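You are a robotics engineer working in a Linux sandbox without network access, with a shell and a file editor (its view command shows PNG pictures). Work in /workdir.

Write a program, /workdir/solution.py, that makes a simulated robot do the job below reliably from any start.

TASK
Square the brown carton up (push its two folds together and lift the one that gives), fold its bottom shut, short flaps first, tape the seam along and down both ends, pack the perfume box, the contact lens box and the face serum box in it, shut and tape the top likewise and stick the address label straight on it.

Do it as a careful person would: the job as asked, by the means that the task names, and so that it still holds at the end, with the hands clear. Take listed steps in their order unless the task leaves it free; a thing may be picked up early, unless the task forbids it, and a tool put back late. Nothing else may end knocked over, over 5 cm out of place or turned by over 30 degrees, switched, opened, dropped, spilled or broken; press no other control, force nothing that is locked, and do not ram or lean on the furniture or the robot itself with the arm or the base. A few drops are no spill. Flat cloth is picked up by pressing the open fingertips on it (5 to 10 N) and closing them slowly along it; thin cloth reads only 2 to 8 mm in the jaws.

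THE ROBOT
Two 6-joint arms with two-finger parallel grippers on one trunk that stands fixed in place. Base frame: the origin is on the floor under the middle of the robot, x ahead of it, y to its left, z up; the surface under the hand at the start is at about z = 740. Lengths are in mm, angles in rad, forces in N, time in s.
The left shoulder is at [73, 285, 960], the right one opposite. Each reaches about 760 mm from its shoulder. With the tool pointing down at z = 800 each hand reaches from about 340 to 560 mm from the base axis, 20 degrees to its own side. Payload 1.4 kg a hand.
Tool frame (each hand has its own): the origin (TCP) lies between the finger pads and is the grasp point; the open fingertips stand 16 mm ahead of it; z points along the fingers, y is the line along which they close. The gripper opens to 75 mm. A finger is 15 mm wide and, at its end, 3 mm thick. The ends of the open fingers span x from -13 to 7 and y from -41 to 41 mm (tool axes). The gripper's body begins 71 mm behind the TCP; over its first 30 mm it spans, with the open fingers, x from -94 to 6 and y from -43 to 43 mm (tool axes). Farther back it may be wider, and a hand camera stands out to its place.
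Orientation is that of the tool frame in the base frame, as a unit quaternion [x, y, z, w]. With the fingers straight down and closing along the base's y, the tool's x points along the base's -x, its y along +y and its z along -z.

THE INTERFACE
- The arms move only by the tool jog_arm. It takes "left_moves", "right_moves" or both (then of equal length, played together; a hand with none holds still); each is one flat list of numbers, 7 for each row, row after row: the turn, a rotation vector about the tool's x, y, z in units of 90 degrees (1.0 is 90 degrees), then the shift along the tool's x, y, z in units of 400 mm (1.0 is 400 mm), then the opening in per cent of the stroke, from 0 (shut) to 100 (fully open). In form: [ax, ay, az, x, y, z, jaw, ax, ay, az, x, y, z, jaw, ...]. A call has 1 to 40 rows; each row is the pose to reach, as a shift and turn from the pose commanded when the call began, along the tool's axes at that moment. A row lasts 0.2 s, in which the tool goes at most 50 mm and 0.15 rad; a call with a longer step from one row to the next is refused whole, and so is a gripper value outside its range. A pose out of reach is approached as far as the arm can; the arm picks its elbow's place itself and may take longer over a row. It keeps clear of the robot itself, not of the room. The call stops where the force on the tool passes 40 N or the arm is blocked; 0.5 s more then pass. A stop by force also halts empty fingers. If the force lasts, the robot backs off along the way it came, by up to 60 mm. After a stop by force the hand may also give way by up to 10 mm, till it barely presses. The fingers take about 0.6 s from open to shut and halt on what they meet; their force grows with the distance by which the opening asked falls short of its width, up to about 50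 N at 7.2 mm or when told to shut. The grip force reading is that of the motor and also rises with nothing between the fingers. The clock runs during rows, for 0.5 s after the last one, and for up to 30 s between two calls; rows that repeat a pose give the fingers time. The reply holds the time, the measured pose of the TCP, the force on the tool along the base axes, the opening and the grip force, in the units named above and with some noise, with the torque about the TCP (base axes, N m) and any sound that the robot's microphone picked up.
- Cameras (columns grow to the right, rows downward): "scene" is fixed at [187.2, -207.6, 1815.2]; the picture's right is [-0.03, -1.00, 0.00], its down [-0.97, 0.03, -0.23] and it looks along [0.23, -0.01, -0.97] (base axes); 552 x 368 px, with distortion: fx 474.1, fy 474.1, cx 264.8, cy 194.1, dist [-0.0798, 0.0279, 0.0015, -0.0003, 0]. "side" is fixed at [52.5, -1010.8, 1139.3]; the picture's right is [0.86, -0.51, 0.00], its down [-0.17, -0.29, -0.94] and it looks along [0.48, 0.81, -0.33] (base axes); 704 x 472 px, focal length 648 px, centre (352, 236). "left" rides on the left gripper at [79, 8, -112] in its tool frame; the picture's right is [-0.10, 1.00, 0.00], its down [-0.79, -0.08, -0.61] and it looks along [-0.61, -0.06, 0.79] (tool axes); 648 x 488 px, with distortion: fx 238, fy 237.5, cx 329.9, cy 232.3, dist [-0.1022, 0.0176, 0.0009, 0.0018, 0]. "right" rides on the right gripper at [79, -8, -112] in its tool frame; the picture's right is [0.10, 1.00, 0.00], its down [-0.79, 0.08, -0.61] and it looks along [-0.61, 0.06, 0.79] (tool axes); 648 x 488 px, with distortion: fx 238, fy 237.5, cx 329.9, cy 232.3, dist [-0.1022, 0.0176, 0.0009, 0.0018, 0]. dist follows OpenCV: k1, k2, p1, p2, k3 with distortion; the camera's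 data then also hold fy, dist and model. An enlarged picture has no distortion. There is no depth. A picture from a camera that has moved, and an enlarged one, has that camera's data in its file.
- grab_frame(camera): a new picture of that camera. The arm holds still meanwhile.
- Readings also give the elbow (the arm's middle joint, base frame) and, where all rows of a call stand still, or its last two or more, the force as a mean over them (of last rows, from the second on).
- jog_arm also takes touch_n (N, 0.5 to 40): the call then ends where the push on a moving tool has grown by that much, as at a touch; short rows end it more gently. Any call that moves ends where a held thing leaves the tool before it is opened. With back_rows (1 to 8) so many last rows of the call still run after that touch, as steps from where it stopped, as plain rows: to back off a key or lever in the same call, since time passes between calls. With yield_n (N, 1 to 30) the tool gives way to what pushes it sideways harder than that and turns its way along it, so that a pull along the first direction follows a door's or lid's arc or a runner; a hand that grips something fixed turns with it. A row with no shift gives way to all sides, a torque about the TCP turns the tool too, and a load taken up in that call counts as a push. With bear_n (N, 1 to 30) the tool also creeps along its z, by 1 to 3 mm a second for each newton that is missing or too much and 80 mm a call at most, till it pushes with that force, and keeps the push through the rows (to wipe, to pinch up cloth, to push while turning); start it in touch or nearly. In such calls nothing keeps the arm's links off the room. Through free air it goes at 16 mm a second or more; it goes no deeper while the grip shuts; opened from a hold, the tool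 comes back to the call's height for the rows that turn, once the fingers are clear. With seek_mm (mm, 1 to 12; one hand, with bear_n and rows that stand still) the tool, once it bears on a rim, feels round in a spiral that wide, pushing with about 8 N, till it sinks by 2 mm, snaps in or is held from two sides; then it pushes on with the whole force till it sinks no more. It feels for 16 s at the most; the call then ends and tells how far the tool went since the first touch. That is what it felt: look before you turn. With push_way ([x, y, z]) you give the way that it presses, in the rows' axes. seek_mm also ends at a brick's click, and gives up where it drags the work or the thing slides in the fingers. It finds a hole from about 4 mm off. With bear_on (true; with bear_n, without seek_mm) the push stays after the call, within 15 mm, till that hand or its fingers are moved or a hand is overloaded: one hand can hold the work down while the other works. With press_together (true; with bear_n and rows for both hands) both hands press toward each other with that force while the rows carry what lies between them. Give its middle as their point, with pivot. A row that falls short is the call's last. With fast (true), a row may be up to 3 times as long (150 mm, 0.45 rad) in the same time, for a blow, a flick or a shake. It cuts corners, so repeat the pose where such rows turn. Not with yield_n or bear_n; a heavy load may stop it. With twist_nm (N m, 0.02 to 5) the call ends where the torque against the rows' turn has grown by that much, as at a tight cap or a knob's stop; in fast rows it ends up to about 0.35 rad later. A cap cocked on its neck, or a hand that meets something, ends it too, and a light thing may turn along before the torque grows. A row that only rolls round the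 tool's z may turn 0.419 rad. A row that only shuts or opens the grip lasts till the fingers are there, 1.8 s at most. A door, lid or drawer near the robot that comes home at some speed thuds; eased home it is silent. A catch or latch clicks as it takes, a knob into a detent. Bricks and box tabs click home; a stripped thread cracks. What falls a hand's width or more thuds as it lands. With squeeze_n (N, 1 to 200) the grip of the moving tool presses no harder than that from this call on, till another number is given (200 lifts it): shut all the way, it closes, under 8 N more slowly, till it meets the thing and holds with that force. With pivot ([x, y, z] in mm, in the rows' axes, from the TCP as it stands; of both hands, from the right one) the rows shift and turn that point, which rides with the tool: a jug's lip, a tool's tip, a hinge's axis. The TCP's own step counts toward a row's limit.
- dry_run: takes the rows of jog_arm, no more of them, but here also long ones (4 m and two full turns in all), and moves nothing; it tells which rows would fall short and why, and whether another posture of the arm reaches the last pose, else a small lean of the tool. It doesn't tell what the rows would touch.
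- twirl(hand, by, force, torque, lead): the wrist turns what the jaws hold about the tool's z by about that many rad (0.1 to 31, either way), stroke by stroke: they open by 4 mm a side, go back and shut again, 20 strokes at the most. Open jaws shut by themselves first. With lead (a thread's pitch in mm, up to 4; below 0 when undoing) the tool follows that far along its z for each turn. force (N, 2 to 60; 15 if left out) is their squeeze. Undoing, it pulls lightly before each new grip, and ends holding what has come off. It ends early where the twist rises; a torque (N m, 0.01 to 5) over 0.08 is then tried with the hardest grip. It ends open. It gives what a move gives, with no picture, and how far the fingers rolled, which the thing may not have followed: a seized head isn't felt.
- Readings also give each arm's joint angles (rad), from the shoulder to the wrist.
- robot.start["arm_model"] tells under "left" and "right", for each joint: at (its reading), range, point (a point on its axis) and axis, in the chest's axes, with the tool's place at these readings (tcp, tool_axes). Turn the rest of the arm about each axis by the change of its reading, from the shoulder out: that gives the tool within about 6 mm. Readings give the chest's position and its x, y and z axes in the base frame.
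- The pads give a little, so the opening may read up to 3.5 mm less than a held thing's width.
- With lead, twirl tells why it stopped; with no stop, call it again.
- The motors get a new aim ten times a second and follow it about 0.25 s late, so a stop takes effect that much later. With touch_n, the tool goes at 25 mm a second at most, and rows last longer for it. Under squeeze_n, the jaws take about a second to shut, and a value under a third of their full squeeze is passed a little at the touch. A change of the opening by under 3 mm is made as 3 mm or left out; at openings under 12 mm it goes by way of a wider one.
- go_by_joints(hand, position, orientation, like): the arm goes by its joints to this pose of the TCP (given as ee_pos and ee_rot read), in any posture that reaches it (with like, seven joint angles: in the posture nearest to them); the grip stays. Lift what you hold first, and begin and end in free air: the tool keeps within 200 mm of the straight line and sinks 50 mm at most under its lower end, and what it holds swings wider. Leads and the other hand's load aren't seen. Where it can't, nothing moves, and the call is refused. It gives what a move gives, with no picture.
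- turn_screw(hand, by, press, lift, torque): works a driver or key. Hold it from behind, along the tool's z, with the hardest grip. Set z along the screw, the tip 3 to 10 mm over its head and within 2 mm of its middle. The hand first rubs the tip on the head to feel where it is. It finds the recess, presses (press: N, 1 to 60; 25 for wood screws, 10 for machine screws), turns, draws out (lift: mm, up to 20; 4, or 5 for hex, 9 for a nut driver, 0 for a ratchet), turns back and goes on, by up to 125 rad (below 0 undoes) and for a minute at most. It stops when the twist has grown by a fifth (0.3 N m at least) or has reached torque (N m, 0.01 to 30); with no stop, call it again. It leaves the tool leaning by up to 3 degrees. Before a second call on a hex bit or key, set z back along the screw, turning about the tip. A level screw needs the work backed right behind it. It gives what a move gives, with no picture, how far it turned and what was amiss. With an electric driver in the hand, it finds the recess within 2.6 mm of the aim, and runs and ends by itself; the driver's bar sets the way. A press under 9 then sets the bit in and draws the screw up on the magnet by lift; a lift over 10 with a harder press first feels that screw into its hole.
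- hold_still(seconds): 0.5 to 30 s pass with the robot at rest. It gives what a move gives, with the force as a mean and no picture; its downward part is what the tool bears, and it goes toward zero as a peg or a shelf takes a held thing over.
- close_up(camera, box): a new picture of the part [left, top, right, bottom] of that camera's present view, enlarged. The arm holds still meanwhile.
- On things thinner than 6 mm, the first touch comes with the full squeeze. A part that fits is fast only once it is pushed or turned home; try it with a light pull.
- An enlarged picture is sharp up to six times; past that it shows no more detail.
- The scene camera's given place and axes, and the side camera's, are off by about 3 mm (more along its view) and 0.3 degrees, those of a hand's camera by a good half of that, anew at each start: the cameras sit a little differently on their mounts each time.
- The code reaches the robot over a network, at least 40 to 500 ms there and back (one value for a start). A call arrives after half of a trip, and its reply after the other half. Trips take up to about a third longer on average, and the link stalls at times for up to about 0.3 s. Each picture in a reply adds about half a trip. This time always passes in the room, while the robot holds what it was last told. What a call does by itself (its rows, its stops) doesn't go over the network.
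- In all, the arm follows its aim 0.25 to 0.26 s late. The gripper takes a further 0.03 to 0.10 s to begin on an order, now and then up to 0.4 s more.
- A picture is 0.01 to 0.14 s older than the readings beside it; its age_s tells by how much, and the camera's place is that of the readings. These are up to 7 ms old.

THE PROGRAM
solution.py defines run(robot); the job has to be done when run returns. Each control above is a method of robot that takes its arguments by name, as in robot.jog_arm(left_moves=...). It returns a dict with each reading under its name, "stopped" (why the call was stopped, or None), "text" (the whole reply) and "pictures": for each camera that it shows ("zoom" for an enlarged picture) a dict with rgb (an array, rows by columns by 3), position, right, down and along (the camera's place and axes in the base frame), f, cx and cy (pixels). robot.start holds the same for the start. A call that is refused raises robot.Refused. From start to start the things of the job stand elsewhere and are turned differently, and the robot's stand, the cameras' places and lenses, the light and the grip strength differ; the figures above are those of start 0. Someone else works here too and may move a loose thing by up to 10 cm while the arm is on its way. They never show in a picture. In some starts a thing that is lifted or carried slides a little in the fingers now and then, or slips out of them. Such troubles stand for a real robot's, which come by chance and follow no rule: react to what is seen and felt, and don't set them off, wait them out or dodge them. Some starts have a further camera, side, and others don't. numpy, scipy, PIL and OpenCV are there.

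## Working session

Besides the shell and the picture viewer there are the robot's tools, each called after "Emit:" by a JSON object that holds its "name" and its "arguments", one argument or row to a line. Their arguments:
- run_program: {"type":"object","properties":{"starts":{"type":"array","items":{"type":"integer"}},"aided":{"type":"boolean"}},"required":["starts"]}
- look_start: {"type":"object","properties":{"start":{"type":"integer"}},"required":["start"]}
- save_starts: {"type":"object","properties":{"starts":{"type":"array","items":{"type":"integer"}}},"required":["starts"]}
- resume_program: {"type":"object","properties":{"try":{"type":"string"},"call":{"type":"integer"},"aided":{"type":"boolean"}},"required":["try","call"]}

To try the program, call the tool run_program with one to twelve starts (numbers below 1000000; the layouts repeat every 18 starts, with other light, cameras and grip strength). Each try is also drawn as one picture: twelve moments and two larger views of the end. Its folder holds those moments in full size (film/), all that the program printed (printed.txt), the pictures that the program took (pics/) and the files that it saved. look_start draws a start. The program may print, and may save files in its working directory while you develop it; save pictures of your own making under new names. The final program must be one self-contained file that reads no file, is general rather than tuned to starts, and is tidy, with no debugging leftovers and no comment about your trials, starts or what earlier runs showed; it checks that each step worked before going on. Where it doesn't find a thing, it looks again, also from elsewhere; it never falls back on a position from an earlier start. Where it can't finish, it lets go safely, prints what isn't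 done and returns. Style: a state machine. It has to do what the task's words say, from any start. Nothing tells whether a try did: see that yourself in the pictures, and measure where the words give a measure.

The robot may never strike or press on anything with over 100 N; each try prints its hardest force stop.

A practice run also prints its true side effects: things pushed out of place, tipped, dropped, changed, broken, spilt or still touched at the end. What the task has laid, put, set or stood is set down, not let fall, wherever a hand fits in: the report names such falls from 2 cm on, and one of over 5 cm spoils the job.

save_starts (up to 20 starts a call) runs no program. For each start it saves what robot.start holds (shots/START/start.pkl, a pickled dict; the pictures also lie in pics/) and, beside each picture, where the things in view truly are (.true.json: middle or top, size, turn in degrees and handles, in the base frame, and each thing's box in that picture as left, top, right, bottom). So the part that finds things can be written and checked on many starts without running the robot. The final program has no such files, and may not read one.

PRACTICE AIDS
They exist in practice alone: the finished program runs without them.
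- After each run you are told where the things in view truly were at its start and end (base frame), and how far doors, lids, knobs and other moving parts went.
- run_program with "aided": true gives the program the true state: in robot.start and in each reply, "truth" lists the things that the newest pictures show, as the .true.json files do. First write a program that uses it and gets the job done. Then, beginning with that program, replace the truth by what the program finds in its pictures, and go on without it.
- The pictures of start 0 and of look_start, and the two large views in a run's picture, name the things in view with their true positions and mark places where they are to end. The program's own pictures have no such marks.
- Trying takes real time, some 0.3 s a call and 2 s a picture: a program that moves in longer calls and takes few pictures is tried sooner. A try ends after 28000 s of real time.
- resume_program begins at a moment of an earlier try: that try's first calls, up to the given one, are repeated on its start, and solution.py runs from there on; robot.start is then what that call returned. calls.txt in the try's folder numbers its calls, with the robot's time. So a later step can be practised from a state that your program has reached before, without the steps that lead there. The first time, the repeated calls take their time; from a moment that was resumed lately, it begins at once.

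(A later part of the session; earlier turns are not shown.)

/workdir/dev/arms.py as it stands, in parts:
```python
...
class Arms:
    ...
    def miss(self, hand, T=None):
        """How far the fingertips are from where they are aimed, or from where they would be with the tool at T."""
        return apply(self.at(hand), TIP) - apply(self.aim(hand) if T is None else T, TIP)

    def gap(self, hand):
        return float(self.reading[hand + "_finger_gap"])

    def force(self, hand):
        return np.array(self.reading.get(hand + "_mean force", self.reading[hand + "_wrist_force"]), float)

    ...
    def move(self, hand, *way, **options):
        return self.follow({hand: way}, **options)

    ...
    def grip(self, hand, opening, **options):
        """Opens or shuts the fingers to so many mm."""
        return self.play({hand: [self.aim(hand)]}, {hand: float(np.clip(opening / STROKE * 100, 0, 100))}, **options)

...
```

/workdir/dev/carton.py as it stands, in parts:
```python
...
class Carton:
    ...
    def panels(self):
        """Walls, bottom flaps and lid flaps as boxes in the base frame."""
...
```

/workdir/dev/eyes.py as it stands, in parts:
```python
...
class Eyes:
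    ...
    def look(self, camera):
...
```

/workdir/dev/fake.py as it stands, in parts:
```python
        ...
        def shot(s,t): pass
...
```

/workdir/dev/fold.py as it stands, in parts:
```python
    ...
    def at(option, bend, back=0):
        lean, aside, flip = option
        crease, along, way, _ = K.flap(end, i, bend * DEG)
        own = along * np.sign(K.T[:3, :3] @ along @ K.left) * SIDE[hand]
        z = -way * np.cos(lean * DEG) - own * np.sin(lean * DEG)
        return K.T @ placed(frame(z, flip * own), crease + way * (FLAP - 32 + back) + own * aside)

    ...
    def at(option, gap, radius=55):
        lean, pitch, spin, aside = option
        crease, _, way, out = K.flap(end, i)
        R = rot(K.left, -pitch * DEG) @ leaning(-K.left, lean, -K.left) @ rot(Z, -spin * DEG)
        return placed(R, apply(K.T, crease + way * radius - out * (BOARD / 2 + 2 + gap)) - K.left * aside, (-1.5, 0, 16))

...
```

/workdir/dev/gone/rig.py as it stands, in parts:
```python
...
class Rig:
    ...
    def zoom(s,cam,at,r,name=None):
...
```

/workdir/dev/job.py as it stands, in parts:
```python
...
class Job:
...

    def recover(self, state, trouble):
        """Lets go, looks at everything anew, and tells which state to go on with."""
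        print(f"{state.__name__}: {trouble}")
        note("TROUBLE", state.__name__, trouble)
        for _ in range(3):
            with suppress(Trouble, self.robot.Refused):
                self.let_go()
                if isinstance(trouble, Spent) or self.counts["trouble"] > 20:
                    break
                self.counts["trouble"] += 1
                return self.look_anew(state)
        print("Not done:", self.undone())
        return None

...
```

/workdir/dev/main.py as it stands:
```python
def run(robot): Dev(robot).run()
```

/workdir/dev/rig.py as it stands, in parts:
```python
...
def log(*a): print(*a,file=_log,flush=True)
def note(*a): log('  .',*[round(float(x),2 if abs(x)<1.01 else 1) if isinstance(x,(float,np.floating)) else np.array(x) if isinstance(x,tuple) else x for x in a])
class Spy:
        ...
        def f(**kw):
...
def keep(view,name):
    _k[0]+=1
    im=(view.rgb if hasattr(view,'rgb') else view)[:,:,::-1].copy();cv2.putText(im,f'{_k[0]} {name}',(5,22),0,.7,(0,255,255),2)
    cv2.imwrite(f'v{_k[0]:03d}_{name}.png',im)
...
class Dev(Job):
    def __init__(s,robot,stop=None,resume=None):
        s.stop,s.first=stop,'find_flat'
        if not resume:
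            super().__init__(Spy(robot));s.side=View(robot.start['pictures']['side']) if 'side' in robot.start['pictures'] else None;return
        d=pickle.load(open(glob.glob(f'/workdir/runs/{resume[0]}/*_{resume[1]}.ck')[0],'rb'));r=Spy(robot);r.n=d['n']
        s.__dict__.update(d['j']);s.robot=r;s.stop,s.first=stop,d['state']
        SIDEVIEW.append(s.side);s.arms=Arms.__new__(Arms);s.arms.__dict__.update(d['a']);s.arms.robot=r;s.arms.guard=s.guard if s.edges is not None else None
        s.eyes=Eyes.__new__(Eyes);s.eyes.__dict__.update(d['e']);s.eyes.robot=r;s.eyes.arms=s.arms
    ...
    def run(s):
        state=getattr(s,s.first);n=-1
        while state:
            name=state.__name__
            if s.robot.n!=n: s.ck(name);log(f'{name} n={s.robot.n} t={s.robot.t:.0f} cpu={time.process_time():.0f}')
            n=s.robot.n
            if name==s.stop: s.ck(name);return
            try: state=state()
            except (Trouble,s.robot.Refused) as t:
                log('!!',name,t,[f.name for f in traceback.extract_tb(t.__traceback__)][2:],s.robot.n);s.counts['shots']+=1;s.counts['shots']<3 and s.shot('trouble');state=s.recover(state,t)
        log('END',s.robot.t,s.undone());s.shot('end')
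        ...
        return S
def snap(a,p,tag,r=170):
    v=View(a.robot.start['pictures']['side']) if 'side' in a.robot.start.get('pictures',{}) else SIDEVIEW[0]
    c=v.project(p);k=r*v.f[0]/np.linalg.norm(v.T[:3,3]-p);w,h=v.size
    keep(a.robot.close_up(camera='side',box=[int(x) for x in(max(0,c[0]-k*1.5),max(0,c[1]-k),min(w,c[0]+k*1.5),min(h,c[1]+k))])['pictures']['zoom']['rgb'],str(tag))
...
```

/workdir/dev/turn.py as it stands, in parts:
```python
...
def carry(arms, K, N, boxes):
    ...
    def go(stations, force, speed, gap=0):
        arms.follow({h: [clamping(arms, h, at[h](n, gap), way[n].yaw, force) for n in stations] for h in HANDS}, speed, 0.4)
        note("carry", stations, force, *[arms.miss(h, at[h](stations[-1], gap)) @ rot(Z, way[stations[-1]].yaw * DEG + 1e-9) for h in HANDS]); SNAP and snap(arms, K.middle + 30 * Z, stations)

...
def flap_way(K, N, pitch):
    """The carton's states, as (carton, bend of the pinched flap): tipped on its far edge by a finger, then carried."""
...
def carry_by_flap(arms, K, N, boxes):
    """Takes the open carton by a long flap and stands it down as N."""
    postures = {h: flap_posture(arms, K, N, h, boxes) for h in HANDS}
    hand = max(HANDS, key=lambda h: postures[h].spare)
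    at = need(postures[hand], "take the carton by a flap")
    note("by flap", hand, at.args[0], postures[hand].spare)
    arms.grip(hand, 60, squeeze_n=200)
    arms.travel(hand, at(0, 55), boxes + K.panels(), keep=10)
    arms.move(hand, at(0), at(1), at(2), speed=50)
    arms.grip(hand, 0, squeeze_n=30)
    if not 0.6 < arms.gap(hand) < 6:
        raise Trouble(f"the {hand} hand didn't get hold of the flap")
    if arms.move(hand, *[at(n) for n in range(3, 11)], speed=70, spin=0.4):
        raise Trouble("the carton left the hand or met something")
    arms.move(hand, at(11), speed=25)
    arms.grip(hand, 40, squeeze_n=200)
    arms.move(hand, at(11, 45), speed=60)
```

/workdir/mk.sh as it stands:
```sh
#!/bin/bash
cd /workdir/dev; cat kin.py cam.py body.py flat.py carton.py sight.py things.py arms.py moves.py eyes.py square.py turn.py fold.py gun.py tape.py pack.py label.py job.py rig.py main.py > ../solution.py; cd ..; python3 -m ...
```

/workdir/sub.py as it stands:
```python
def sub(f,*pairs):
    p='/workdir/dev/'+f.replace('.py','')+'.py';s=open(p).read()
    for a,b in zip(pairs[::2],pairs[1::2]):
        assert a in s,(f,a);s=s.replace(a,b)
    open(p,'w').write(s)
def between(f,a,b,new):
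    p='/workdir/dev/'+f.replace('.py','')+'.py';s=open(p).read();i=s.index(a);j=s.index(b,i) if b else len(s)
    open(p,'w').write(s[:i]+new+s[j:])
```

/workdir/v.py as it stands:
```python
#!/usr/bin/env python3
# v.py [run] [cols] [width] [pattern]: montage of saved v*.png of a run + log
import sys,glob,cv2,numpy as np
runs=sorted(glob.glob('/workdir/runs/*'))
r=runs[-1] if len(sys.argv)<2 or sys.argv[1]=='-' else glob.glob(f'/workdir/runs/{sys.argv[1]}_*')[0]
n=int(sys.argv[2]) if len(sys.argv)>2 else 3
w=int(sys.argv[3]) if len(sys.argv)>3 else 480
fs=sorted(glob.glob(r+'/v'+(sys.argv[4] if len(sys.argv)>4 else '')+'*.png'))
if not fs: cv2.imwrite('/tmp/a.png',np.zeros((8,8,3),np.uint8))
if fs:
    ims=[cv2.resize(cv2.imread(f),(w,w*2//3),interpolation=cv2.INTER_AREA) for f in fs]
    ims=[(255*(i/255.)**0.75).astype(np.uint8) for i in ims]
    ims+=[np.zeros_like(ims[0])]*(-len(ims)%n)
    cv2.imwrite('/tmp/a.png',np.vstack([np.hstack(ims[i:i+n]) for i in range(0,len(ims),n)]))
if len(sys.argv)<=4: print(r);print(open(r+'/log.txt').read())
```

```bash
cd /workdir; for s in 9 17; do echo == $s; grep -v "good\|gripped\|calibrat" runs/079_start$s/log.txt | cut -c1-190 | head -52 | tail -42; done; cat dev/gun.py
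```

```text
== 9
  . gun [ 480.6 -604.7] 0.66
lay_ready n=82 t=121 cpu=8
  . flat [ 380.4 -206.7] 9.5 0.84
  . place 350 -183 L yaw 8 skew 2 [0 0 0 0] 8
  . slid [ 0.7 -2.8 -5.4] [0.3 1.4 3.4]
lay_ready n=106 t=157 cpu=10
  . flat [ 338.1 -125.7] 7.5 0.84
square n=110 t=165 cpu=11
  . touch [-116.1  -21.1   -1. ] [267.8 -17.9   2.7]
  . pushed 9.3 19 [-113.4  -21.2    2.4] [233.4 -21.2   9. ] 21.2
  . fold 35 [152.2  31.7] [13.   2.5  2.7]
  . fold 95 [149.3  95.5] [1.  4.6 9. ]
  . fold 136 [148.7 133.8] [ 7.7  3.  19.2]
  . seen 339 -116 L yaw 8 skew 93 [0 0 0 0] 0.97
    true rb=-0
stand_up n=162 t=247 cpu=13
  . place 360 -140 S yaw -8 skew 93 [0 0 0 0] 4
  . by flap left [30 55 40  1] 10
   TEXT[169] stopped in row 2 (left hand): the force on the tool passed its limit at 41 N (the readings are from after the stop); the commanded pose is now the measured one
  . seen 264 -79 S yaw -27 skew 108 [ 34 -14 -27  14] 0.44
  . seen 259 -82 S yaw -27 skew 114 [ 54 -14 -39  28] 0.41
  . seen 274 -113 L yaw 11 skew 98 [0 0 0 0] 0.5
  . seen 273 -113 L yaw 10 skew 98 [0 0 0 0] 0.49
  . seen 273 -112 L yaw 9 skew 97 [0 0 0 0] 0.49
!! stand_up I can't make out how the carton stands ['stand', 'see', 'see'] 177
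  . TROUBLE stand_up I can't make out how the carton stands
  . seen 263 -91 S yaw -33 skew 102 [ 61  -9 -23 -39] 0.52
  . seen 266 -93 S yaw -36 skew 104 [ 68  -8 -24 -40] 0.49
  . seen 272 -114 L yaw 10 skew 98 [0 0 0 0] 0.52
  . seen 273 -113 L yaw 10 skew 98 [0 0 0 0] 0.49
  . seen 276 -114 L yaw 11 skew 98 [0 0 0 0] 0.48
  . seen 260 -79 S yaw -25 skew 109 [ 61 -12 -36  74] 0.44
  . seen 257 -82 S yaw -25 skew 112 [ 72 -13 -45  78] 0.41
  . seen 273 -113 L yaw 10 skew 98 [0 0 0 0] 0.51
  . seen 272 -113 L yaw 9 skew 98 [0 0 0 0] 0.5
  . seen 273 -113 L yaw 10 skew 98 [0 0 0 0] 0.49
  . seen 261 -87 S yaw -31 skew 103 [ 63 -10 -33 -35] 0.51
  . seen 266 -90 S yaw -34 skew 106 [ 67 -10 -26 -38] 0.49
  . seen 273 -113 L yaw 10 skew 98 [0 0 0 0] 0.51
  . seen 274 -113 L yaw 10 skew 98 [0 0 0 0] 0.49
  . seen 275 -115 L yaw 12 skew 99 [0 0 0 0] 0.49
END 376.2 taping the bottom, packing the face serum box, packing the contact lens box, packing the perfume box, taping the top, the label
== 17
  . gun goal 0.0 [-25.  60.] -9.9
!! clear_table no room to move the tape gun ['ready_gun', 'shove', 'shove_gun', 'need'] 80
  . TROUBLE clear_table no room to move the tape gun
  . flat [ 447.5 -273.1] 34.6 0.79
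clear_table n=94 t=131 cpu=12
  . gun goal 0.0 [-25.  60.] -9.9
!! clear_table no room to move the tape gun ['ready_gun', 'shove', 'shove_gun', 'need'] 94
  . TROUBLE clear_table no room to move the tape gun
  . flat [ 447.5 -273. ] 34.6 0.78
clear_table n=108 t=137 cpu=14
  . gun goal 0.0 [-25.  60.] -9.9
!! clear_table no room to move the tape gun ['ready_gun', 'shove', 'shove_gun', 'need'] 108
  . TROUBLE clear_table no room to move the tape gun
  . flat [ 447.4 -273.1] 34.7 0.8
clear_table n=120 t=143 cpu=17
  . gun goal 0.0 [-25.  60.] -9.9
!! clear_table no room to move the tape gun ['ready_gun', 'shove', 'shove_gun', 'need'] 120
  . TROUBLE clear_table no room to move the tape gun
  . flat [ 447.5 -273.1] 34.6 0.8
clear_table n=132 t=150 cpu=19
  . gun goal 0.0 [-25.  60.] -9.9
!! clear_table no room to move the tape gun ['ready_gun', 'shove', 'shove_gun', 'need'] 132
  . TROUBLE clear_table no room to move the tape gun
  . flat [ 447.5 -273.1] 34.6 0.82
clear_table n=144 t=156 cpu=22
  . gun goal 0.0 [-25.  60.] -9.9
!! clear_table no room to move the tape gun ['ready_gun', 'shove', 'shove_gun', 'need'] 144
  . TROUBLE clear_table no room to move the tape gun
  . flat [ 447.5 -273.2] 34.7 0.81
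clear_table n=156 t=161 cpu=24
  . gun goal 0.0 [-25.  60.] -9.9
!! clear_table no room to move the tape gun ['ready_gun', 'shove', 'shove_gun', 'need'] 156
  . TROUBLE clear_table no room to move the tape gun
  . flat [ 447.5 -273.1] 34.6 0.81
clear_table n=168 t=167 cpu=27
  . gun goal 0.0 [-25.  60.] -9.9
!! clear_table no room to move the tape gun ['ready_gun', 'shove', 'shove_gun', 'need'] 168
  . TROUBLE clear_table no room to move the tape gun
  . flat [ 447.5 -273.1] 34.6 0.81
clear_table n=180 t=173 cpu=29
  . gun goal 0.0 [-25.  60.] -9.9
!! clear_table no room to move the tape gun ['ready_gun', 'shove', 'shove_gun', 'need'] 180

# ---------------------------------------------------------------- the tape gun

# The gun's frame: origin on the table under its middle as it lies on its side, x toward its nose, z along the roll's axis.
ROLL, ROLLER, BLADE, GUN_WEIGHT = vec(36, 7, 54), vec(142, -52, 28), vec(131, -27, 28), (vec(30, 0, 26), 5.5)
HANDLE, HANDLE_GAP, CORE, ROLL_RIM = (vec(-92, -20, 29), vec(63, 10.5, 13.5)), (15, 30), 36.2, 54.6
GUN_BALLS = np.array([(36 + 30 * np.cos(a), 7 + 30 * np.sin(a), z, 24) for a in np.arange(8) * np.pi / 4 for z in (20, 38)]
                     + [(x, -20, 29, 15) for x in (-140, -115, -90, -65, -40)] + [(100, -22, z, 14) for z in (12, 42)], float)
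TAPING_GRIP = pose(frame(vec(np.sin(17 * DEG), 0, -np.cos(17 * DEG)), X), (-52, -20, 24))


def guess_gun(view):
    red, amber = view.mask(RED), view.mask(AMBER)
    parts = [(red, disc(36, 7, 34), 0.4), (red, oblong(-145, -40, -28, -12), 0.4), (amber, disc(36, 7, 54), 0.4)]
    G, value = Plan(view, TABLE + 45, 3.0, (200, -900), (850, -150)).match(parts, np.arange(-90, 91, 5) * DEG)
    return G if value > 0.6 else None


def fit_gun(view, G, reaches=(14, 7, 4)):
    """The pose of the gun that lies on the table, and the share of its edges that were found."""
    edges = joined_edges(ring_edges(ROLL, CORE), box_edges(*HANDLE, apply(inv(G), view.T[:3, 3])))
    x, share, _ = fit_edges(view, edges, view.tint(RED), lambda x: inv(slid(G, x)) @ view.T, (1, 1, 0.01), reaches, 0.08)
    return slid(G, x), share


def fit_grip(view, grip, lifted):
    """The tool's pose in the frame of the gun that it holds, and the share of the roll's edges that were found.

    On the table the gun lies level; once lifted it may turn and slide between the pads.
    """
    free = (np.eye(6) * vec(0, 0.01, 0, 1, 1, 1))[[1, 3, 4, 5] if lifted else [3, 4, 5]]
    core = ring_edges(ROLL, CORE)
    for edges, reaches in ((core, (30, 16, 8)), (joined_edges(core, ring_edges(ROLL, ROLL_RIM)), (8, 4, 3))):
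        x, share, _ = fit_edges(view, edges, view.tint(RED), lambda x: nudged(grip, x @ free) @ view.mount,
                                np.ones(len(free)), reaches, 0.1)
        grip = nudged(grip, x @ free)
    return grip, share


def carried(grip, balls):
    """A thing's balls in the frame of the tool that holds it."""
    return np.column_stack([apply(inv(grip), balls[:, :3]), balls[:, 3]])


def gun_box(G):
    return G @ pose(np.eye(3), (0, 0, 29)), vec(155, 64, 29)


def holding_gun(arms, G, grip):
    """The aim at which the right hand holds the gun at G."""
    return arms.exerting(RIGHT, G @ grip, (apply(inv(grip), GUN_WEIGHT[0]), GUN_WEIGHT[1] * Z))


def check_grip(arms, eyes, grip):
    """How the gun sits in the hand now."""
    if not HANDLE_GAP[0] < arms.gap(RIGHT) < HANDLE_GAP[1]:
        arms.load[RIGHT] = None
        raise Trouble("the tape gun has left the hand")
    seen, share = fit_grip(eyes.look(RIGHT), grip, True)
    grip = seen if share > 0.2 else grip
    arms.load[RIGHT] = carried(grip, GUN_BALLS)
    return grip


def grasp_gun(arms, eyes, G, grip, boxes):
    """Shuts the fingers on the handle. Returns where the gun lies and how it sits in the hand."""
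    arms.grip(RIGHT, 55, squeeze_n=200)
    arms.travel(RIGHT, shifted(G @ grip, 70 * Z), boxes + [gun_box(G)], keep=15, guarded=False)
    G, share = fit_gun(eyes.look(RIGHT), G, (24, 12, 6, 3))
    note("gun", G[:2, 3], share)
    if share < 0.35:
        raise Trouble("the tape gun isn't where it was")
    arms.move(RIGHT, G @ grip, speed=60)
    arms.settle({RIGHT: G @ grip})
    arms.grip(RIGHT, 0)
    arms.rest()
    if not HANDLE_GAP[0] < arms.gap(RIGHT) < HANDLE_GAP[1]:
        raise Trouble("the fingers missed the tape gun's handle")
    return G, fit_grip(eyes.look(RIGHT), grip, False)[0]


def take_gun(arms, eyes, G, boxes):
    """Lifts the gun for taping. Returns where it lay and how it sits in the hand."""
    G, grip = grasp_gun(arms, eyes, G, TAPING_GRIP, boxes)
    arms.load[RIGHT] = carried(grip, GUN_BALLS)
    for heights in ((0, 25), (90,)):
        arms.move(RIGHT, *[holding_gun(arms, shifted(G, up * Z), grip) for up in heights], speed=50)
        grip = check_grip(arms, eyes, grip)
    note("grip", difference(TAPING_GRIP, grip) / vec(DEG, DEG, DEG, 1, 1, 1))
    return G, grip


def gun_spare(arms, G, boxes):
    """The room that the right hand has in lifting the gun from there for taping."""
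    steps = [(holding_gun(arms, shifted(G, up * Z), TAPING_GRIP), boxes, []) for up in (0, 90)]
    return score(arms, RIGHT, steps, 55, None, 20, -np.inf) - 4


def shove_posture(arms, G, goal, boxes):
    """A grip on the handle with which the gun can be moved from G to the goal; at(gun, height)."""

    def at(option, gun, up=0):
        flip, lean, x = option
        return shifted(gun, up * Z) @ pose(frame(vec(np.sin(lean * DEG), 0, -np.cos(lean * DEG)), flip * X), (x, -20, 27))

    return choose(arms, RIGHT, at, ((-1, 25, -58), (1, 17, -52), (-1, 35, -58), (-1, 15, -66), (1, 5, -60)),
                  lambda at: [(at(gun, up), boxes, []) for gun in (G, goal) for up in (0, 70)], 55, 8)


def shove_gun(arms, eyes, G, goal, boxes):
    """Moves the gun a short way, just clear of the table."""
    at = need(shove_posture(arms, G, goal, boxes), "move the tape gun")
    G, grip = grasp_gun(arms, eyes, G, at(np.eye(4)), boxes)
    arms.move(RIGHT, *[holding_gun(arms, shifted(blend(G, goal, s), 4 * Z), grip) for s in (0, 0.5, 1)], speed=40, spin=0.3)
    arms.move(RIGHT, goal @ grip, speed=20)
    arms.grip(RIGHT, 50)
    arms.shift(RIGHT, 70 * Z, speed=60)


def put_gun(arms, eyes, G, grip, boxes):
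    """Lays the gun on its side at G."""
    arms.travel(RIGHT, holding_gun(arms, shifted(G, 45 * Z), grip), boxes, keep=15, guarded=False)
    grip = check_grip(arms, eyes, grip)
    arms.move(RIGHT, holding_gun(arms, shifted(G, 3 * Z), grip), speed=50)
    arms.move(RIGHT, G @ grip, speed=20)
    arms.grip(RIGHT, 50)
    arms.load[RIGHT] = None
    arms.shift(RIGHT, 70 * Z, speed=60)
```

```bash
cd /workdir; grep -n "gun" runs/079_start17/log.txt | head -5; sed -n 163,172p runs/079_start9/calls.txt | cut -c1-160; sed -n 79,82p runs/079_start5/calls.txt | cut -c1-200; ls runs/079_start9/film | tr '\n' ' '; ./v.py 079 3 500 >/dev/null; python3 - <<'E'
import cv2,glob,numpy as np
fs=sorted(glob.glob('/workdir/runs/079_start9/v*.png'))+sorted(glob.glob('/workdir/runs/079_start9/film/*'))[7:10]
print([f[-22:] for f in fs])
ims=[cv2.resize(cv2.imread(f),(500,333),interpolation=cv2.INTER_AREA) for f in fs];ims+=[ims[0]*0]*(-len(ims)%3)
cv2.imwrite('/tmp/a.png',np.vstack([np.hstack(ims[i:i+3]) for i in range(0,len(ims),3)]))
E
```

```text
22:  . gun goal 0.0 [-25.  60.] -9.9
23:!! clear_table no room to move the tape gun ['ready_gun', 'shove', 'shove_gun', 'need'] 80
24:  . TROUBLE clear_table no room to move the tape gun
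27:  . gun goal 0.0 [-25.  60.] -9.9
28:!! clear_table no room to move the tape gun ['ready_gun', 'shove', 'shove_gun', 'need'] 94
163 251.8 s jog_arm
164 258.6 s jog_arm
165 258.8 s close_up
166 262.1 s jog_arm
167 265.2 s jog_arm
168 270.1 s jog_arm
169 271.5 s jog_arm
170 272.6 s jog_arm
171 274.0 s jog_arm
172 280.2 s jog_arm
79 117.2 s jog_arm
80 118.6 s jog_arm
81 119.8 s jog_arm
82 119.9 s close_up
00_0s.png 01_19s.png 02_58s.png 03_68s.png 04_71s.png 05_97s.png 06_121s.png 07_165s.png 08_197s.png 09_252s.png 10_364s.png 11_404s.png ['79_start9/v001_see.png', 'tart9/v002_trouble.png', 'tart9/v003_trouble.png', '79_start9/v004_end.png', '79_start9/v005_end.png', 'tart9/film/07_165s.png', 'tart9/film/08_197s.png', 'tart9/film/09_252s.png']
```

View /tmp/a.png

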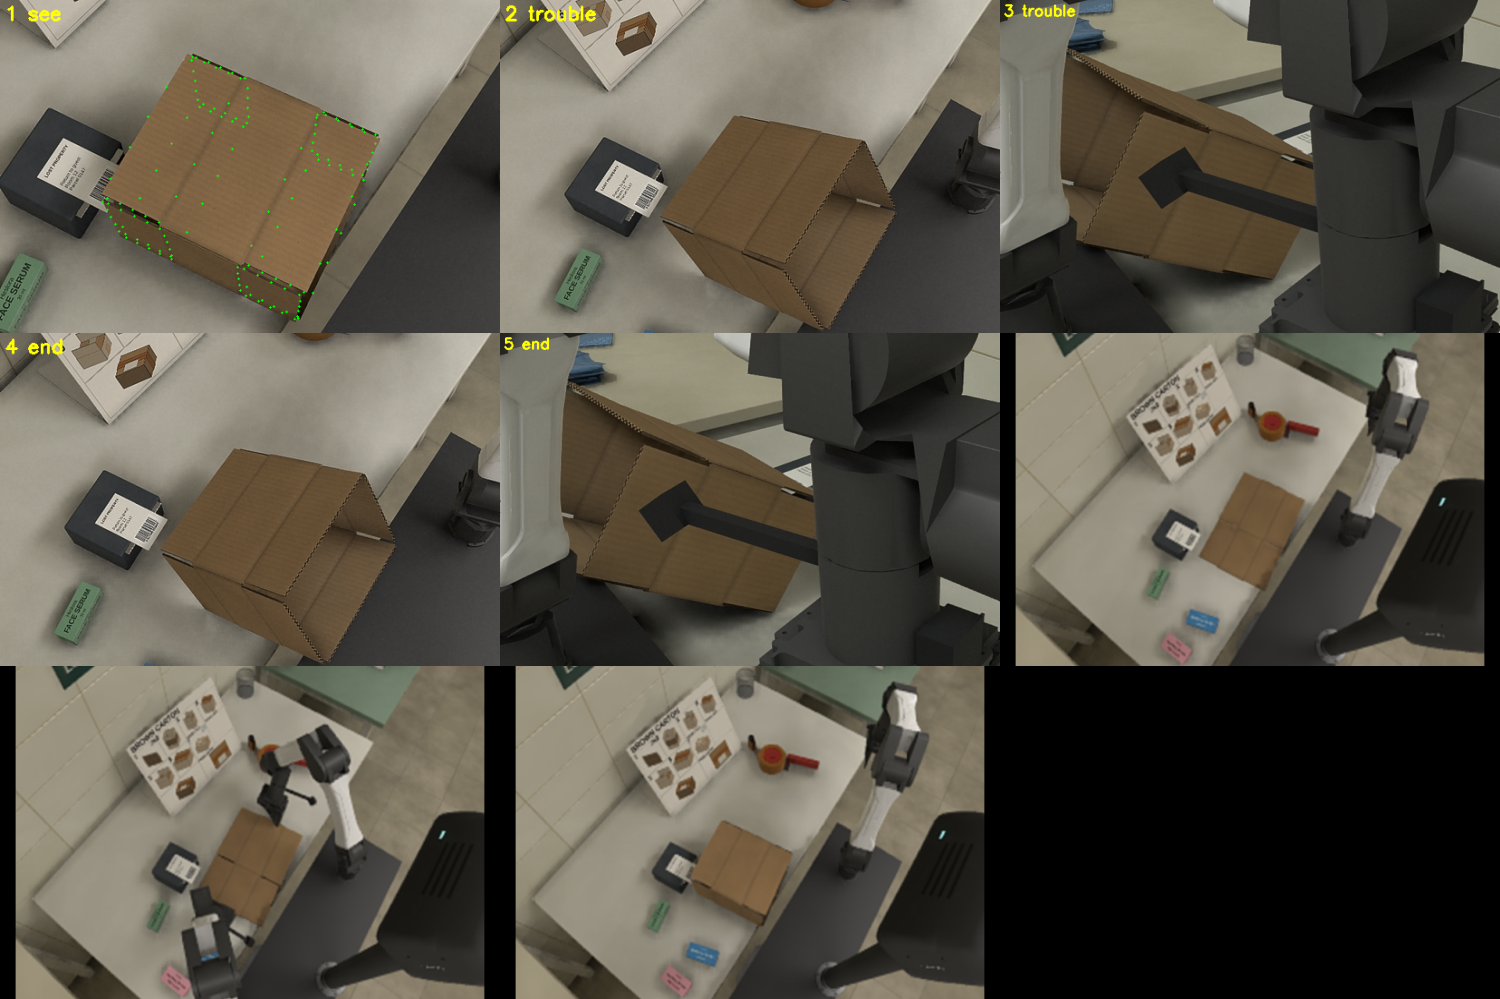

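```bash
cd /workdir; python3 - <<'E'
from sub import *
sub('turn','''    arms.move(hand, at(0), at(1), at(2), speed=50)
    arms.grip(hand, 0, squeeze_n=30)
''','''    arms.move(hand, at(0), at(1), at(2), speed=50)
    SNAP and SNAP(hand, "hooked")
    arms.grip(hand, 0, squeeze_n=30)
    SNAP and SNAP(hand, "shut")
''','''    arms.move(hand, at(11), speed=25)
    arms.grip(hand, 40, squeeze_n=200)
''','''    SNAP and SNAP(hand, "carried")
    arms.move(hand, at(11), speed=25)
    SNAP and SNAP(hand, "down")
    arms.grip(hand, 40, squeeze_n=200)
    SNAP and SNAP(hand, "open")
''','; SNAP and snap(arms, K.middle + 30 * Z, stations)','')
between('rig','def snap(a,p',None,'''SNAP=None
def film(J,cams=('scene',)):
    global SNAP
    def f(hand,tag):
        a=J.arms;note(tag,a.at(hand)[:3,3],'miss',a.miss(hand),'F',a.force(hand),a.gap(hand))
        for c in cams: keep(J.eyes.zoom(J.K.middle,230) if c=='scene' else J.eyes.look(hand if c=='own' else c),tag)
    SNAP=f;return J
''')
sub('rig','SIDEVIEW.append(s.side);','')
E
echo "def run(robot): film(Dev(robot,'fold_shorts',('079_start9',162)),('scene','own')).run()" > dev/main.py; sed -i "s/if name==s.stop: s.ck(name);return/if name==s.stop or s.stop and s.counts['shots']: s.ck(name);return/" dev/rig.py; ./mk.sh; head -24 runs/079_start17/log.txt | tail -14 | cut -c1-150
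```

```text
  . calibrated right 7 [1.7 1.9 1.8 1.3 1.6 2.  2.2] 0.1
calibrate n=37 t=66 cpu=6
clear_table n=48 t=66 cpu=8
  . aside face serum box [330. 215.] 3.2
  . good face serum box [1.8 3.4] [46. 17. 17.] 0.98
  . gripped 33.6
clear_table n=64 t=98 cpu=8
  . aside perfume box [440. 170.] -1.2
  . good perfume box [1.4 4.4] [44. 23. 18.] 1.0
  . gripped 46.0
clear_table n=80 t=128 cpu=9
  . gun goal 0.0 [-25.  60.] -9.9
!! clear_table no room to move the tape gun ['ready_gun', 'shove', 'shove_gun', 'need'] 80
  . TROUBLE clear_table no room to move the tape gun
```

Emit:
{"name": "resume_program", "arguments": {
  "try": "079_start9",
  "call": 162,
  "aided": true
}}

```text
start 9: the program ran to its end; ended at 408 s after 50 calls; force stops 1, the hardest at 41 N; side effects: lp carton front bottom is still touched; picture: runs/080_start9/film.png
truly, at the start (base frame, mm): brown carton middle [379.0, -207.0, 742.0], turned -80.0 degrees; perfume box middle [392.0, 32.0, 758.0], turned -9.0 degrees; brown carton inside top [335.0, -214.0, 818.0], turned -80.0 degrees; contact lens box middle [308.0, 148.0, 753.0], turned 18.0 degrees; face serum box middle [498.0, 141.0, 757.0], turned -77.0 degrees; address label middle [508.0, -18.0, 815.0], turned -83.0 degrees; brown carton left bottom flap middle [290.0, -192.0, 748.0], turned to 0.0 degrees (shut 90.0, open 0.0); brown carton front bottom flap middle [292.0, -222.0, 742.0], turned to 0.0 degrees (shut 90.0, open 0.0); brown carton left wall middle [374.0, -177.0, 748.0], turned to 2.0 degrees (shut 90.0, open 0.0); brown carton back bottom flap middle [317.0, -370.0, 751.0], turned to 0.0 degrees (shut 90.0, open 0.0); brown carton back wall middle [405.0, -354.0, 751.0], turned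 to 178.0 degrees (shut 90.0, open 0.0); brown carton right bottom flap middle [327.0, -398.0, 744.0], turned to -0.0 degrees (shut 90.0, open 0.0); brown carton left top flap middle [458.0, -162.0, 748.0], turned to 0.0 degrees (shut 90.0, open 0.0); brown carton front top flap middle [467.0, -191.0, 742.0], turned to 0.0 degrees (shut 90.0, open 0.0); brown carton right wall middle [410.0, -384.0, 744.0], turned to 2.0 degrees (shut 90.0, open 0.0); brown carton back top flap middle [493.0, -339.0, 751.0], turned to 0.0 degrees (shut 90.0, open 0.0)
truly, at the end (base frame, mm): brown carton middle [231.0, -78.0, 817.0], turned -102.0 degrees; perfume box middle [326.0, 256.0, 758.0], turned 1.0 degrees; brown carton inside top [243.0, -81.0, 905.0], turned -102.0 degrees; contact lens box middle [308.0, 148.0, 753.0], turned 18.0 degrees; face serum box middle [498.0, 141.0, 757.0], turned -77.0 degrees; address label middle [509.0, -18.0, 815.0], turned -83.0 degrees; red tape gun middle [483.0, -603.0, 769.0], turned 18.0 degrees; brown carton right bottom flap middle [188.0, -189.0, 929.0], turned to -0.1 degrees (shut 90.0, open 0.0); brown carton right wall middle [253.0, -203.0, 877.0], turned to 81.7 degrees (shut 90.0, open 0.0); brown carton right top flap middle [319.0, -216.0, 824.0], turned to 0.0 degrees (shut 90.0, open 0.0)
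truly, parts that move: brown carton left bottom flap turns from 90 (shut) to 0 (open) degrees: 0 at the start, 0 to 0.4 on the way, 0.4 at the end; brown carton front bottom flap turns from 90 (shut) to 0 (open) degrees: 0 at the start, 0 to 0.5 on the way, 0.5 at the end; brown carton left wall turns from 90 (shut) to 0 (open) degrees: 2 at the start, 2 to 135 on the way, 89.2 at the end; brown carton back bottom flap turns from 90 (shut) to 0 (open) degrees: 0 at the start, -16.8 to 0 on the way, -4.7 at the end; brown carton back wall turns from 90 (shut) to 0 (open) degrees: 178 at the start, 45 to 178 on the way, 90.8 at the end; brown carton right bottom flap turns from 90 (shut) to 0 (open) degrees: -0 at the start, -0.1 to -0 on the way, -0.1 at the end; brown carton left top flap turns from 90 (shut) to 0 (open) degrees: 0 at the start, 0 to 2.5 on the way, 2.1 at the end; brown carton front top flap turns from 90 (shut) to 0 (open) degrees: 0 at the start, 0 to 5.6 on the way, 1.3 at the end
stand_up: I can't make out how the carton stands
Not done: taping the bottom, packing the face serum box, packing the contact lens box, packing the perfume box, taping the top, the label
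```

```bash
cd /workdir; ./v.py - 4 400 '00[1-8]'; head -12 runs/080_start9/log.txt | cut -c1-170
```

```text
stand_up n=162 t=0 cpu=1
  . place 360 -140 S yaw -8 skew 93 [0 0 0 0] 4
  . by flap left [30 55 40  1] 10
  . hooked [259.9 -69.2 942.8] miss [ 0.6  0.3 -1.2] F [-0.2 -0.4 -3.6] 59.7
  . shut [261.5 -69.6 947.5] miss [ 2.1 -0.1  3.7] F [-0.4 -0.4 -1.1] 2.9
  . carried [ 451.4 -107.9 1027.5] miss [  7.9 -14.7  44.4] F [-9.8  6.5 26.8] 2.9
   TEXT[175] stopped in row 2 (left hand): the force on the tool passed its limit at 41 N (the readings are from after the stop); the commanded pose is now the measured o
  . down [ 452.9 -110.9 1041.4] miss [0. 0. 0.] F [-8.5  5.7  8.2] 2.9
  . open [ 450.3 -114.1 1039.9] miss [-2.9 -3.2 -1.3] F [-6.8  2.7  4.7] 40.0
  . seen 260 -91 S yaw -24 skew 108 [ 29  -6 -27   6] 0.48
  . seen 247 -90 S yaw -20 skew 105 [ 53  -4 -44   7] 0.5
  . seen 269 -110 L yaw -11 skew 97 [0 0 0 0] 0.58
```

View /tmp/a.png

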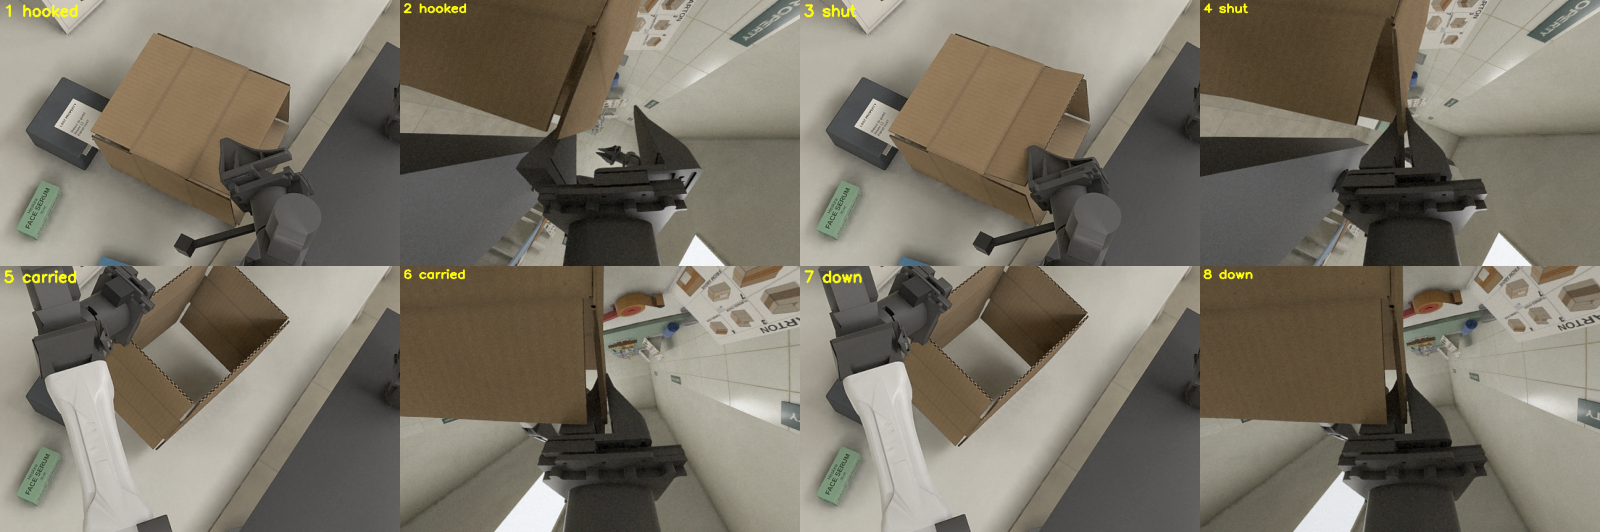

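```bash
cd /workdir; python3 - <<'E'
from sub import *
sub('turn','''    if arms.move(hand, *[at(n) for n in range(3, 11)], speed=70, spin=0.4):
''','''    for n in range(3, 11) if SNAP else (): arms.move(hand, at(n), speed=70, spin=0.4); SNAP(hand, n, flap_way(K, N, at.args[0][0])[n][0])
    if not SNAP and arms.move(hand, *[at(n) for n in range(3, 11)], speed=70, spin=0.4):
''')
sub('rig','''    def f(hand,tag):''','''    def f(hand,tag,M=None):''','''    SNAP=f;return J''','''        if M: versus(J,M)
    SNAP=f;return J
def versus(J,M):
    N=('front','right','back','left');names=['brown carton']+[f'brown carton {n} wall' for n in N[1:]]+[f'brown carton {n} {w} flap' for w in('bottom','top') for n in N]
    T={t['name']:t for t in J.robot.truth}
    log('     ',*[f"{''.join(w[0] for w in k.split()[2:4]) or 'fw'}{np.round(np.array(T[k]['centre'])-b[0][:3,3]).astype(int)}" for b,k in zip(M.panels(),names) if k in T])''')
E
echo "def run(robot): film(Dev(robot,'fold_shorts',('079_start9',162))).run()" > dev/main.py; sed -i "s/^    def recover/    def recover/" dev/job.py; python3 - <<'E'
from sub import *
sub('rig',"s.counts['shots']+=1;s.counts['shots']<3 and s.shot('trouble');state=s.recover(state,t)","s.counts['shots']+=1;s.counts['shots']<3 and s.shot('trouble');state=None if s.stop else s.recover(state,t)"," or s.stop and s.counts['shots']:",":")
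E
./mk.sh
```

```text
(no output)
```

Emit:
{"name": "resume_program", "arguments": {
  "try": "079_start9",
  "call": 162,
  "aided": true
}}

```text
start 9: the program ran to its end; ended at 322 s after 39 calls; force stops 1, the hardest at 41 N; side effects: lp carton front bottom is still touched; picture: runs/081_start9/film.png
truly, at the start (base frame, mm): brown carton middle [379.0, -207.0, 742.0], turned -80.0 degrees; perfume box middle [392.0, 32.0, 758.0], turned -9.0 degrees; brown carton inside top [335.0, -214.0, 818.0], turned -80.0 degrees; contact lens box middle [308.0, 148.0, 753.0], turned 18.0 degrees; face serum box middle [498.0, 141.0, 757.0], turned -77.0 degrees; address label middle [508.0, -18.0, 815.0], turned -83.0 degrees; brown carton left bottom flap middle [290.0, -192.0, 748.0], turned to 0.0 degrees (shut 90.0, open 0.0); brown carton front bottom flap middle [292.0, -222.0, 742.0], turned to 0.0 degrees (shut 90.0, open 0.0); brown carton left wall middle [374.0, -177.0, 748.0], turned to 2.0 degrees (shut 90.0, open 0.0); brown carton back bottom flap middle [317.0, -370.0, 751.0], turned to 0.0 degrees (shut 90.0, open 0.0); brown carton back wall middle [405.0, -354.0, 751.0], turned to 178.0 degrees (shut 90.0, open 0.0); brown carton right bottom flap middle [327.0, -398.0, 744.0], turned to -0.0 degrees (shut 90.0, open 0.0); brown carton left top flap middle [458.0, -162.0, 748.0], turned to 0.0 degrees (shut 90.0, open 0.0); brown carton front top flap middle [467.0, -191.0, 742.0], turned to 0.0 degrees (shut 90.0, open 0.0); brown carton right wall middle [410.0, -384.0, 744.0], turned to 2.0 degrees (shut 90.0, open 0.0); brown carton back top flap middle [493.0, -339.0, 751.0], turned to 0.0 degrees (shut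 90.0, open 0.0)
truly, at the end (base frame, mm): brown carton middle [298.0, 147.0, 802.0], turned -134.0 degrees; perfume box middle [326.0, 256.0, 758.0], turned 1.0 degrees; brown carton inside top [298.0, 147.0, 891.0], turned -134.0 degrees; contact lens box middle [308.0, 148.0, 753.0], turned 18.0 degrees; face serum box middle [498.0, 141.0, 757.0], turned -78.0 degrees; address label middle [509.0, -18.0, 815.0], turned -83.0 degrees; red tape gun middle [483.0, -603.0, 769.0], turned 18.0 degrees; brown carton left bottom flap middle [333.0, 235.0, 909.0], turned to 1.1 degrees (shut 90.0, open 0.0); brown carton front bottom flap middle [243.0, 199.0, 847.0], turned to 1.5 degrees (shut 90.0, open 0.0)
truly, parts that move: brown carton left bottom flap turns from 90 (shut) to 0 (open) degrees: 0 at the start, -0.3 to 1.1 on the way, 1.1 at the end; brown carton front bottom flap turns from 90 (shut) to 0 (open) degrees: 0 at the start, 0 to 1.5 on the way, 1.5 at the end; brown carton left wall turns from 90 (shut) to 0 (open) degrees: 2 at the start, 2 to 92.4 on the way, 89.1 at the end; brown carton back bottom flap turns from 90 (shut) to 0 (open) degrees: 0 at the start, -16.2 to 0 on the way, -4.6 at the end; brown carton back wall turns from 90 (shut) to 0 (open) degrees: 178 at the start, 87.6 to 178 on the way, 90.9 at the end; brown carton right bottom flap turns from 90 (shut) to 0 (open) degrees: -0 at the start, -0 to -0 on the way, -0 at the end; brown carton left top flap turns from 90 (shut) to 0 (open) degrees: 0 at the start, -1.7 to 2.9 on the way, 2.9 at the end; brown carton front top flap turns from 90 (shut) to 0 (open) degrees: 0 at the start, 0 to 5.6 on the way, 1.4 at the end
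```

```bash
cd /workdir; ./v.py - 4 400 '0[01][0-9]'; head -24 runs/081_start9/log.txt | cut -c1-200; python3 - <<'E'
import cv2,glob,numpy as np
fs=sorted(glob.glob('/workdir/runs/081_start9/v*.png'))[2:10]
ims=[cv2.resize(cv2.imread(f),(400,267),interpolation=cv2.INTER_AREA) for f in fs]
cv2.imwrite('/tmp/a.png',np.vstack([np.hstack(ims[i:i+4]) for i in range(0,8,4)]))
E
```

```text
stand_up n=162 t=0 cpu=0
  . place 360 -140 S yaw -8 skew 93 [0 0 0 0] 4
  . by flap left [30 55 40  1] 10
  . hooked [260.3 -68.9 942.9] miss [ 0.9  0.6 -1.1] F [-0.2 -0.7 -4.3] 59.7
  . shut [262.1 -69.6 947.7] miss [ 2.7 -0.2  3.9] F [-0.4  0.1 -0.1] 2.9
  . 3 [260.1 -69.6 964.2] miss [2.5 0.7 2.9] F [ 0.8  0.1 -4. ] 2.9
      fw[-18   6   0] rw[-9  3 -3] bw[ 0  0 -5] lw[-8  4 -3] fb[-16   7  10] rb[-7  4  7] bb[ 6  2 12] lb[-6  4  7] rt[-12   2 -13] bt[ -2  -1 -16] lt[-11   2 -13]
  . 4 [273.6 -69.6 982.7] miss [ 1.5  1.8 -0.8] F [-1.4  2.3 -3.3] 2.9
      fw[-18   7  -4] rw[-10   3  -5] bw[-4  0 -8] lw[-10   4  -7] fb[-15   8   4] rb[-8  5  2] bb[1 1 3] lb[-7  5  0] rt[-13   3 -12] bt[ -7  -1 -16] lt[-12   3 -14]
  . 5 [ 291.3  -71.3 1000.4] miss [-0.5  1.5 -5. ] F [-0.4  0.8 -3.2] 2.9
      fw[ -3  12 -11] rw[ -6   6 -11] bw[-5 -1 -9] lw[ -4   6 -10] fb[ -5  12 -12] rb[ -6   6 -12] bb[-5  0 -9] lb[ -4   6 -11] ft[-2 11 -9] bt[-5 -1 -8] lt[-3  5 -8]
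  . 6 [ 320.9  -72.4 1024.4] miss [-0.4  2.7 -4.1] F [-2.   3.3 -2.8] 2.9
      fw[  2  13 -12] rw[ -2   7 -10] bw[-4  1 -8] lw[-1  7 -9] fb[ -1  13 -16] rb[ -5   7 -15] bb[ -6   1 -10] lb[ -3   8 -14] ft[ 5 13 -8] bt[-1  1 -4] lt[ 2  7 -5]
  . 7 [ 353.   -75.5 1035.9] miss [-0.2  2.8 -3. ] F [-4.4  4.3 -3. ] 2.9
      fw[  1  12 -13] rw[ -2   6 -10] bw[-5  1 -7] lw[ -2   7 -10] fb[ -2  12 -16] rb[ -6   7 -14] bb[-6  1 -8] lb[ -6   6 -13] rt[ 2  6 -7] bt[-1  1 -3] lt[ 2  7 -7]
  . 8 [ 387.4  -82.6 1038.4] miss [ 2.4 -0.2  3.9] F [-6.4  2.9 -0.7] 2.9
      fw[  6   9 -10] rw[ 5  4 -5] bw[ 1 -1  0] lw[ 1  4 -3] fb[  0   7 -13] rb[-1  3 -9] bb[-4 -2 -2] lb[-4  3 -7] ft[13  9 -6] bt[7 0 4] lt[8 5 0]
  . 9 [ 421.8  -99.4 1036.1] miss [  6.1 -12.2  20.7] F [-5.9  1.3  4.8] 2.9
      fw[17  9 -3] rw[18  4 -7] bw[10 -1 16] lw[10  3 21] fb[ 5 -2 -7] rb[  6  -5 -12] bb[  0 -11  12] lb[-1 -7 15] ft[30 19  1] bt[23  9 21] lt[21 12 25]
  . 10 [ 449.8 -107.2 1026.9] miss [  6.2 -14.   43.8] F [-9.4  6.5 27.9] 2.9
      fw[23 14 15] rw[20 10 13] bw[18  2 49] lw[21  6 51] fb[ 1  1 12] rb[-1 -2 10] bb[  0 -11  46] lb[ 0 -6 48] ft[45 26 19] bt[42 14 53] lt[41 17 55]
  . carried [ 449.8 -107.2 1026.9] miss [  6.2 -14.   43.8] F [-9.4  6.5 27.9] 2.9
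   TEXT[187] stopped in row 2 (left hand): the force on the tool passed its limit at 41 N (the readings are from after the stop); the commanded pose is now the measured one
  . down [ 450.  -111.1 1040.6] miss [0. 0. 0.] F [-6.5  3.9  8.5] 2.9
```

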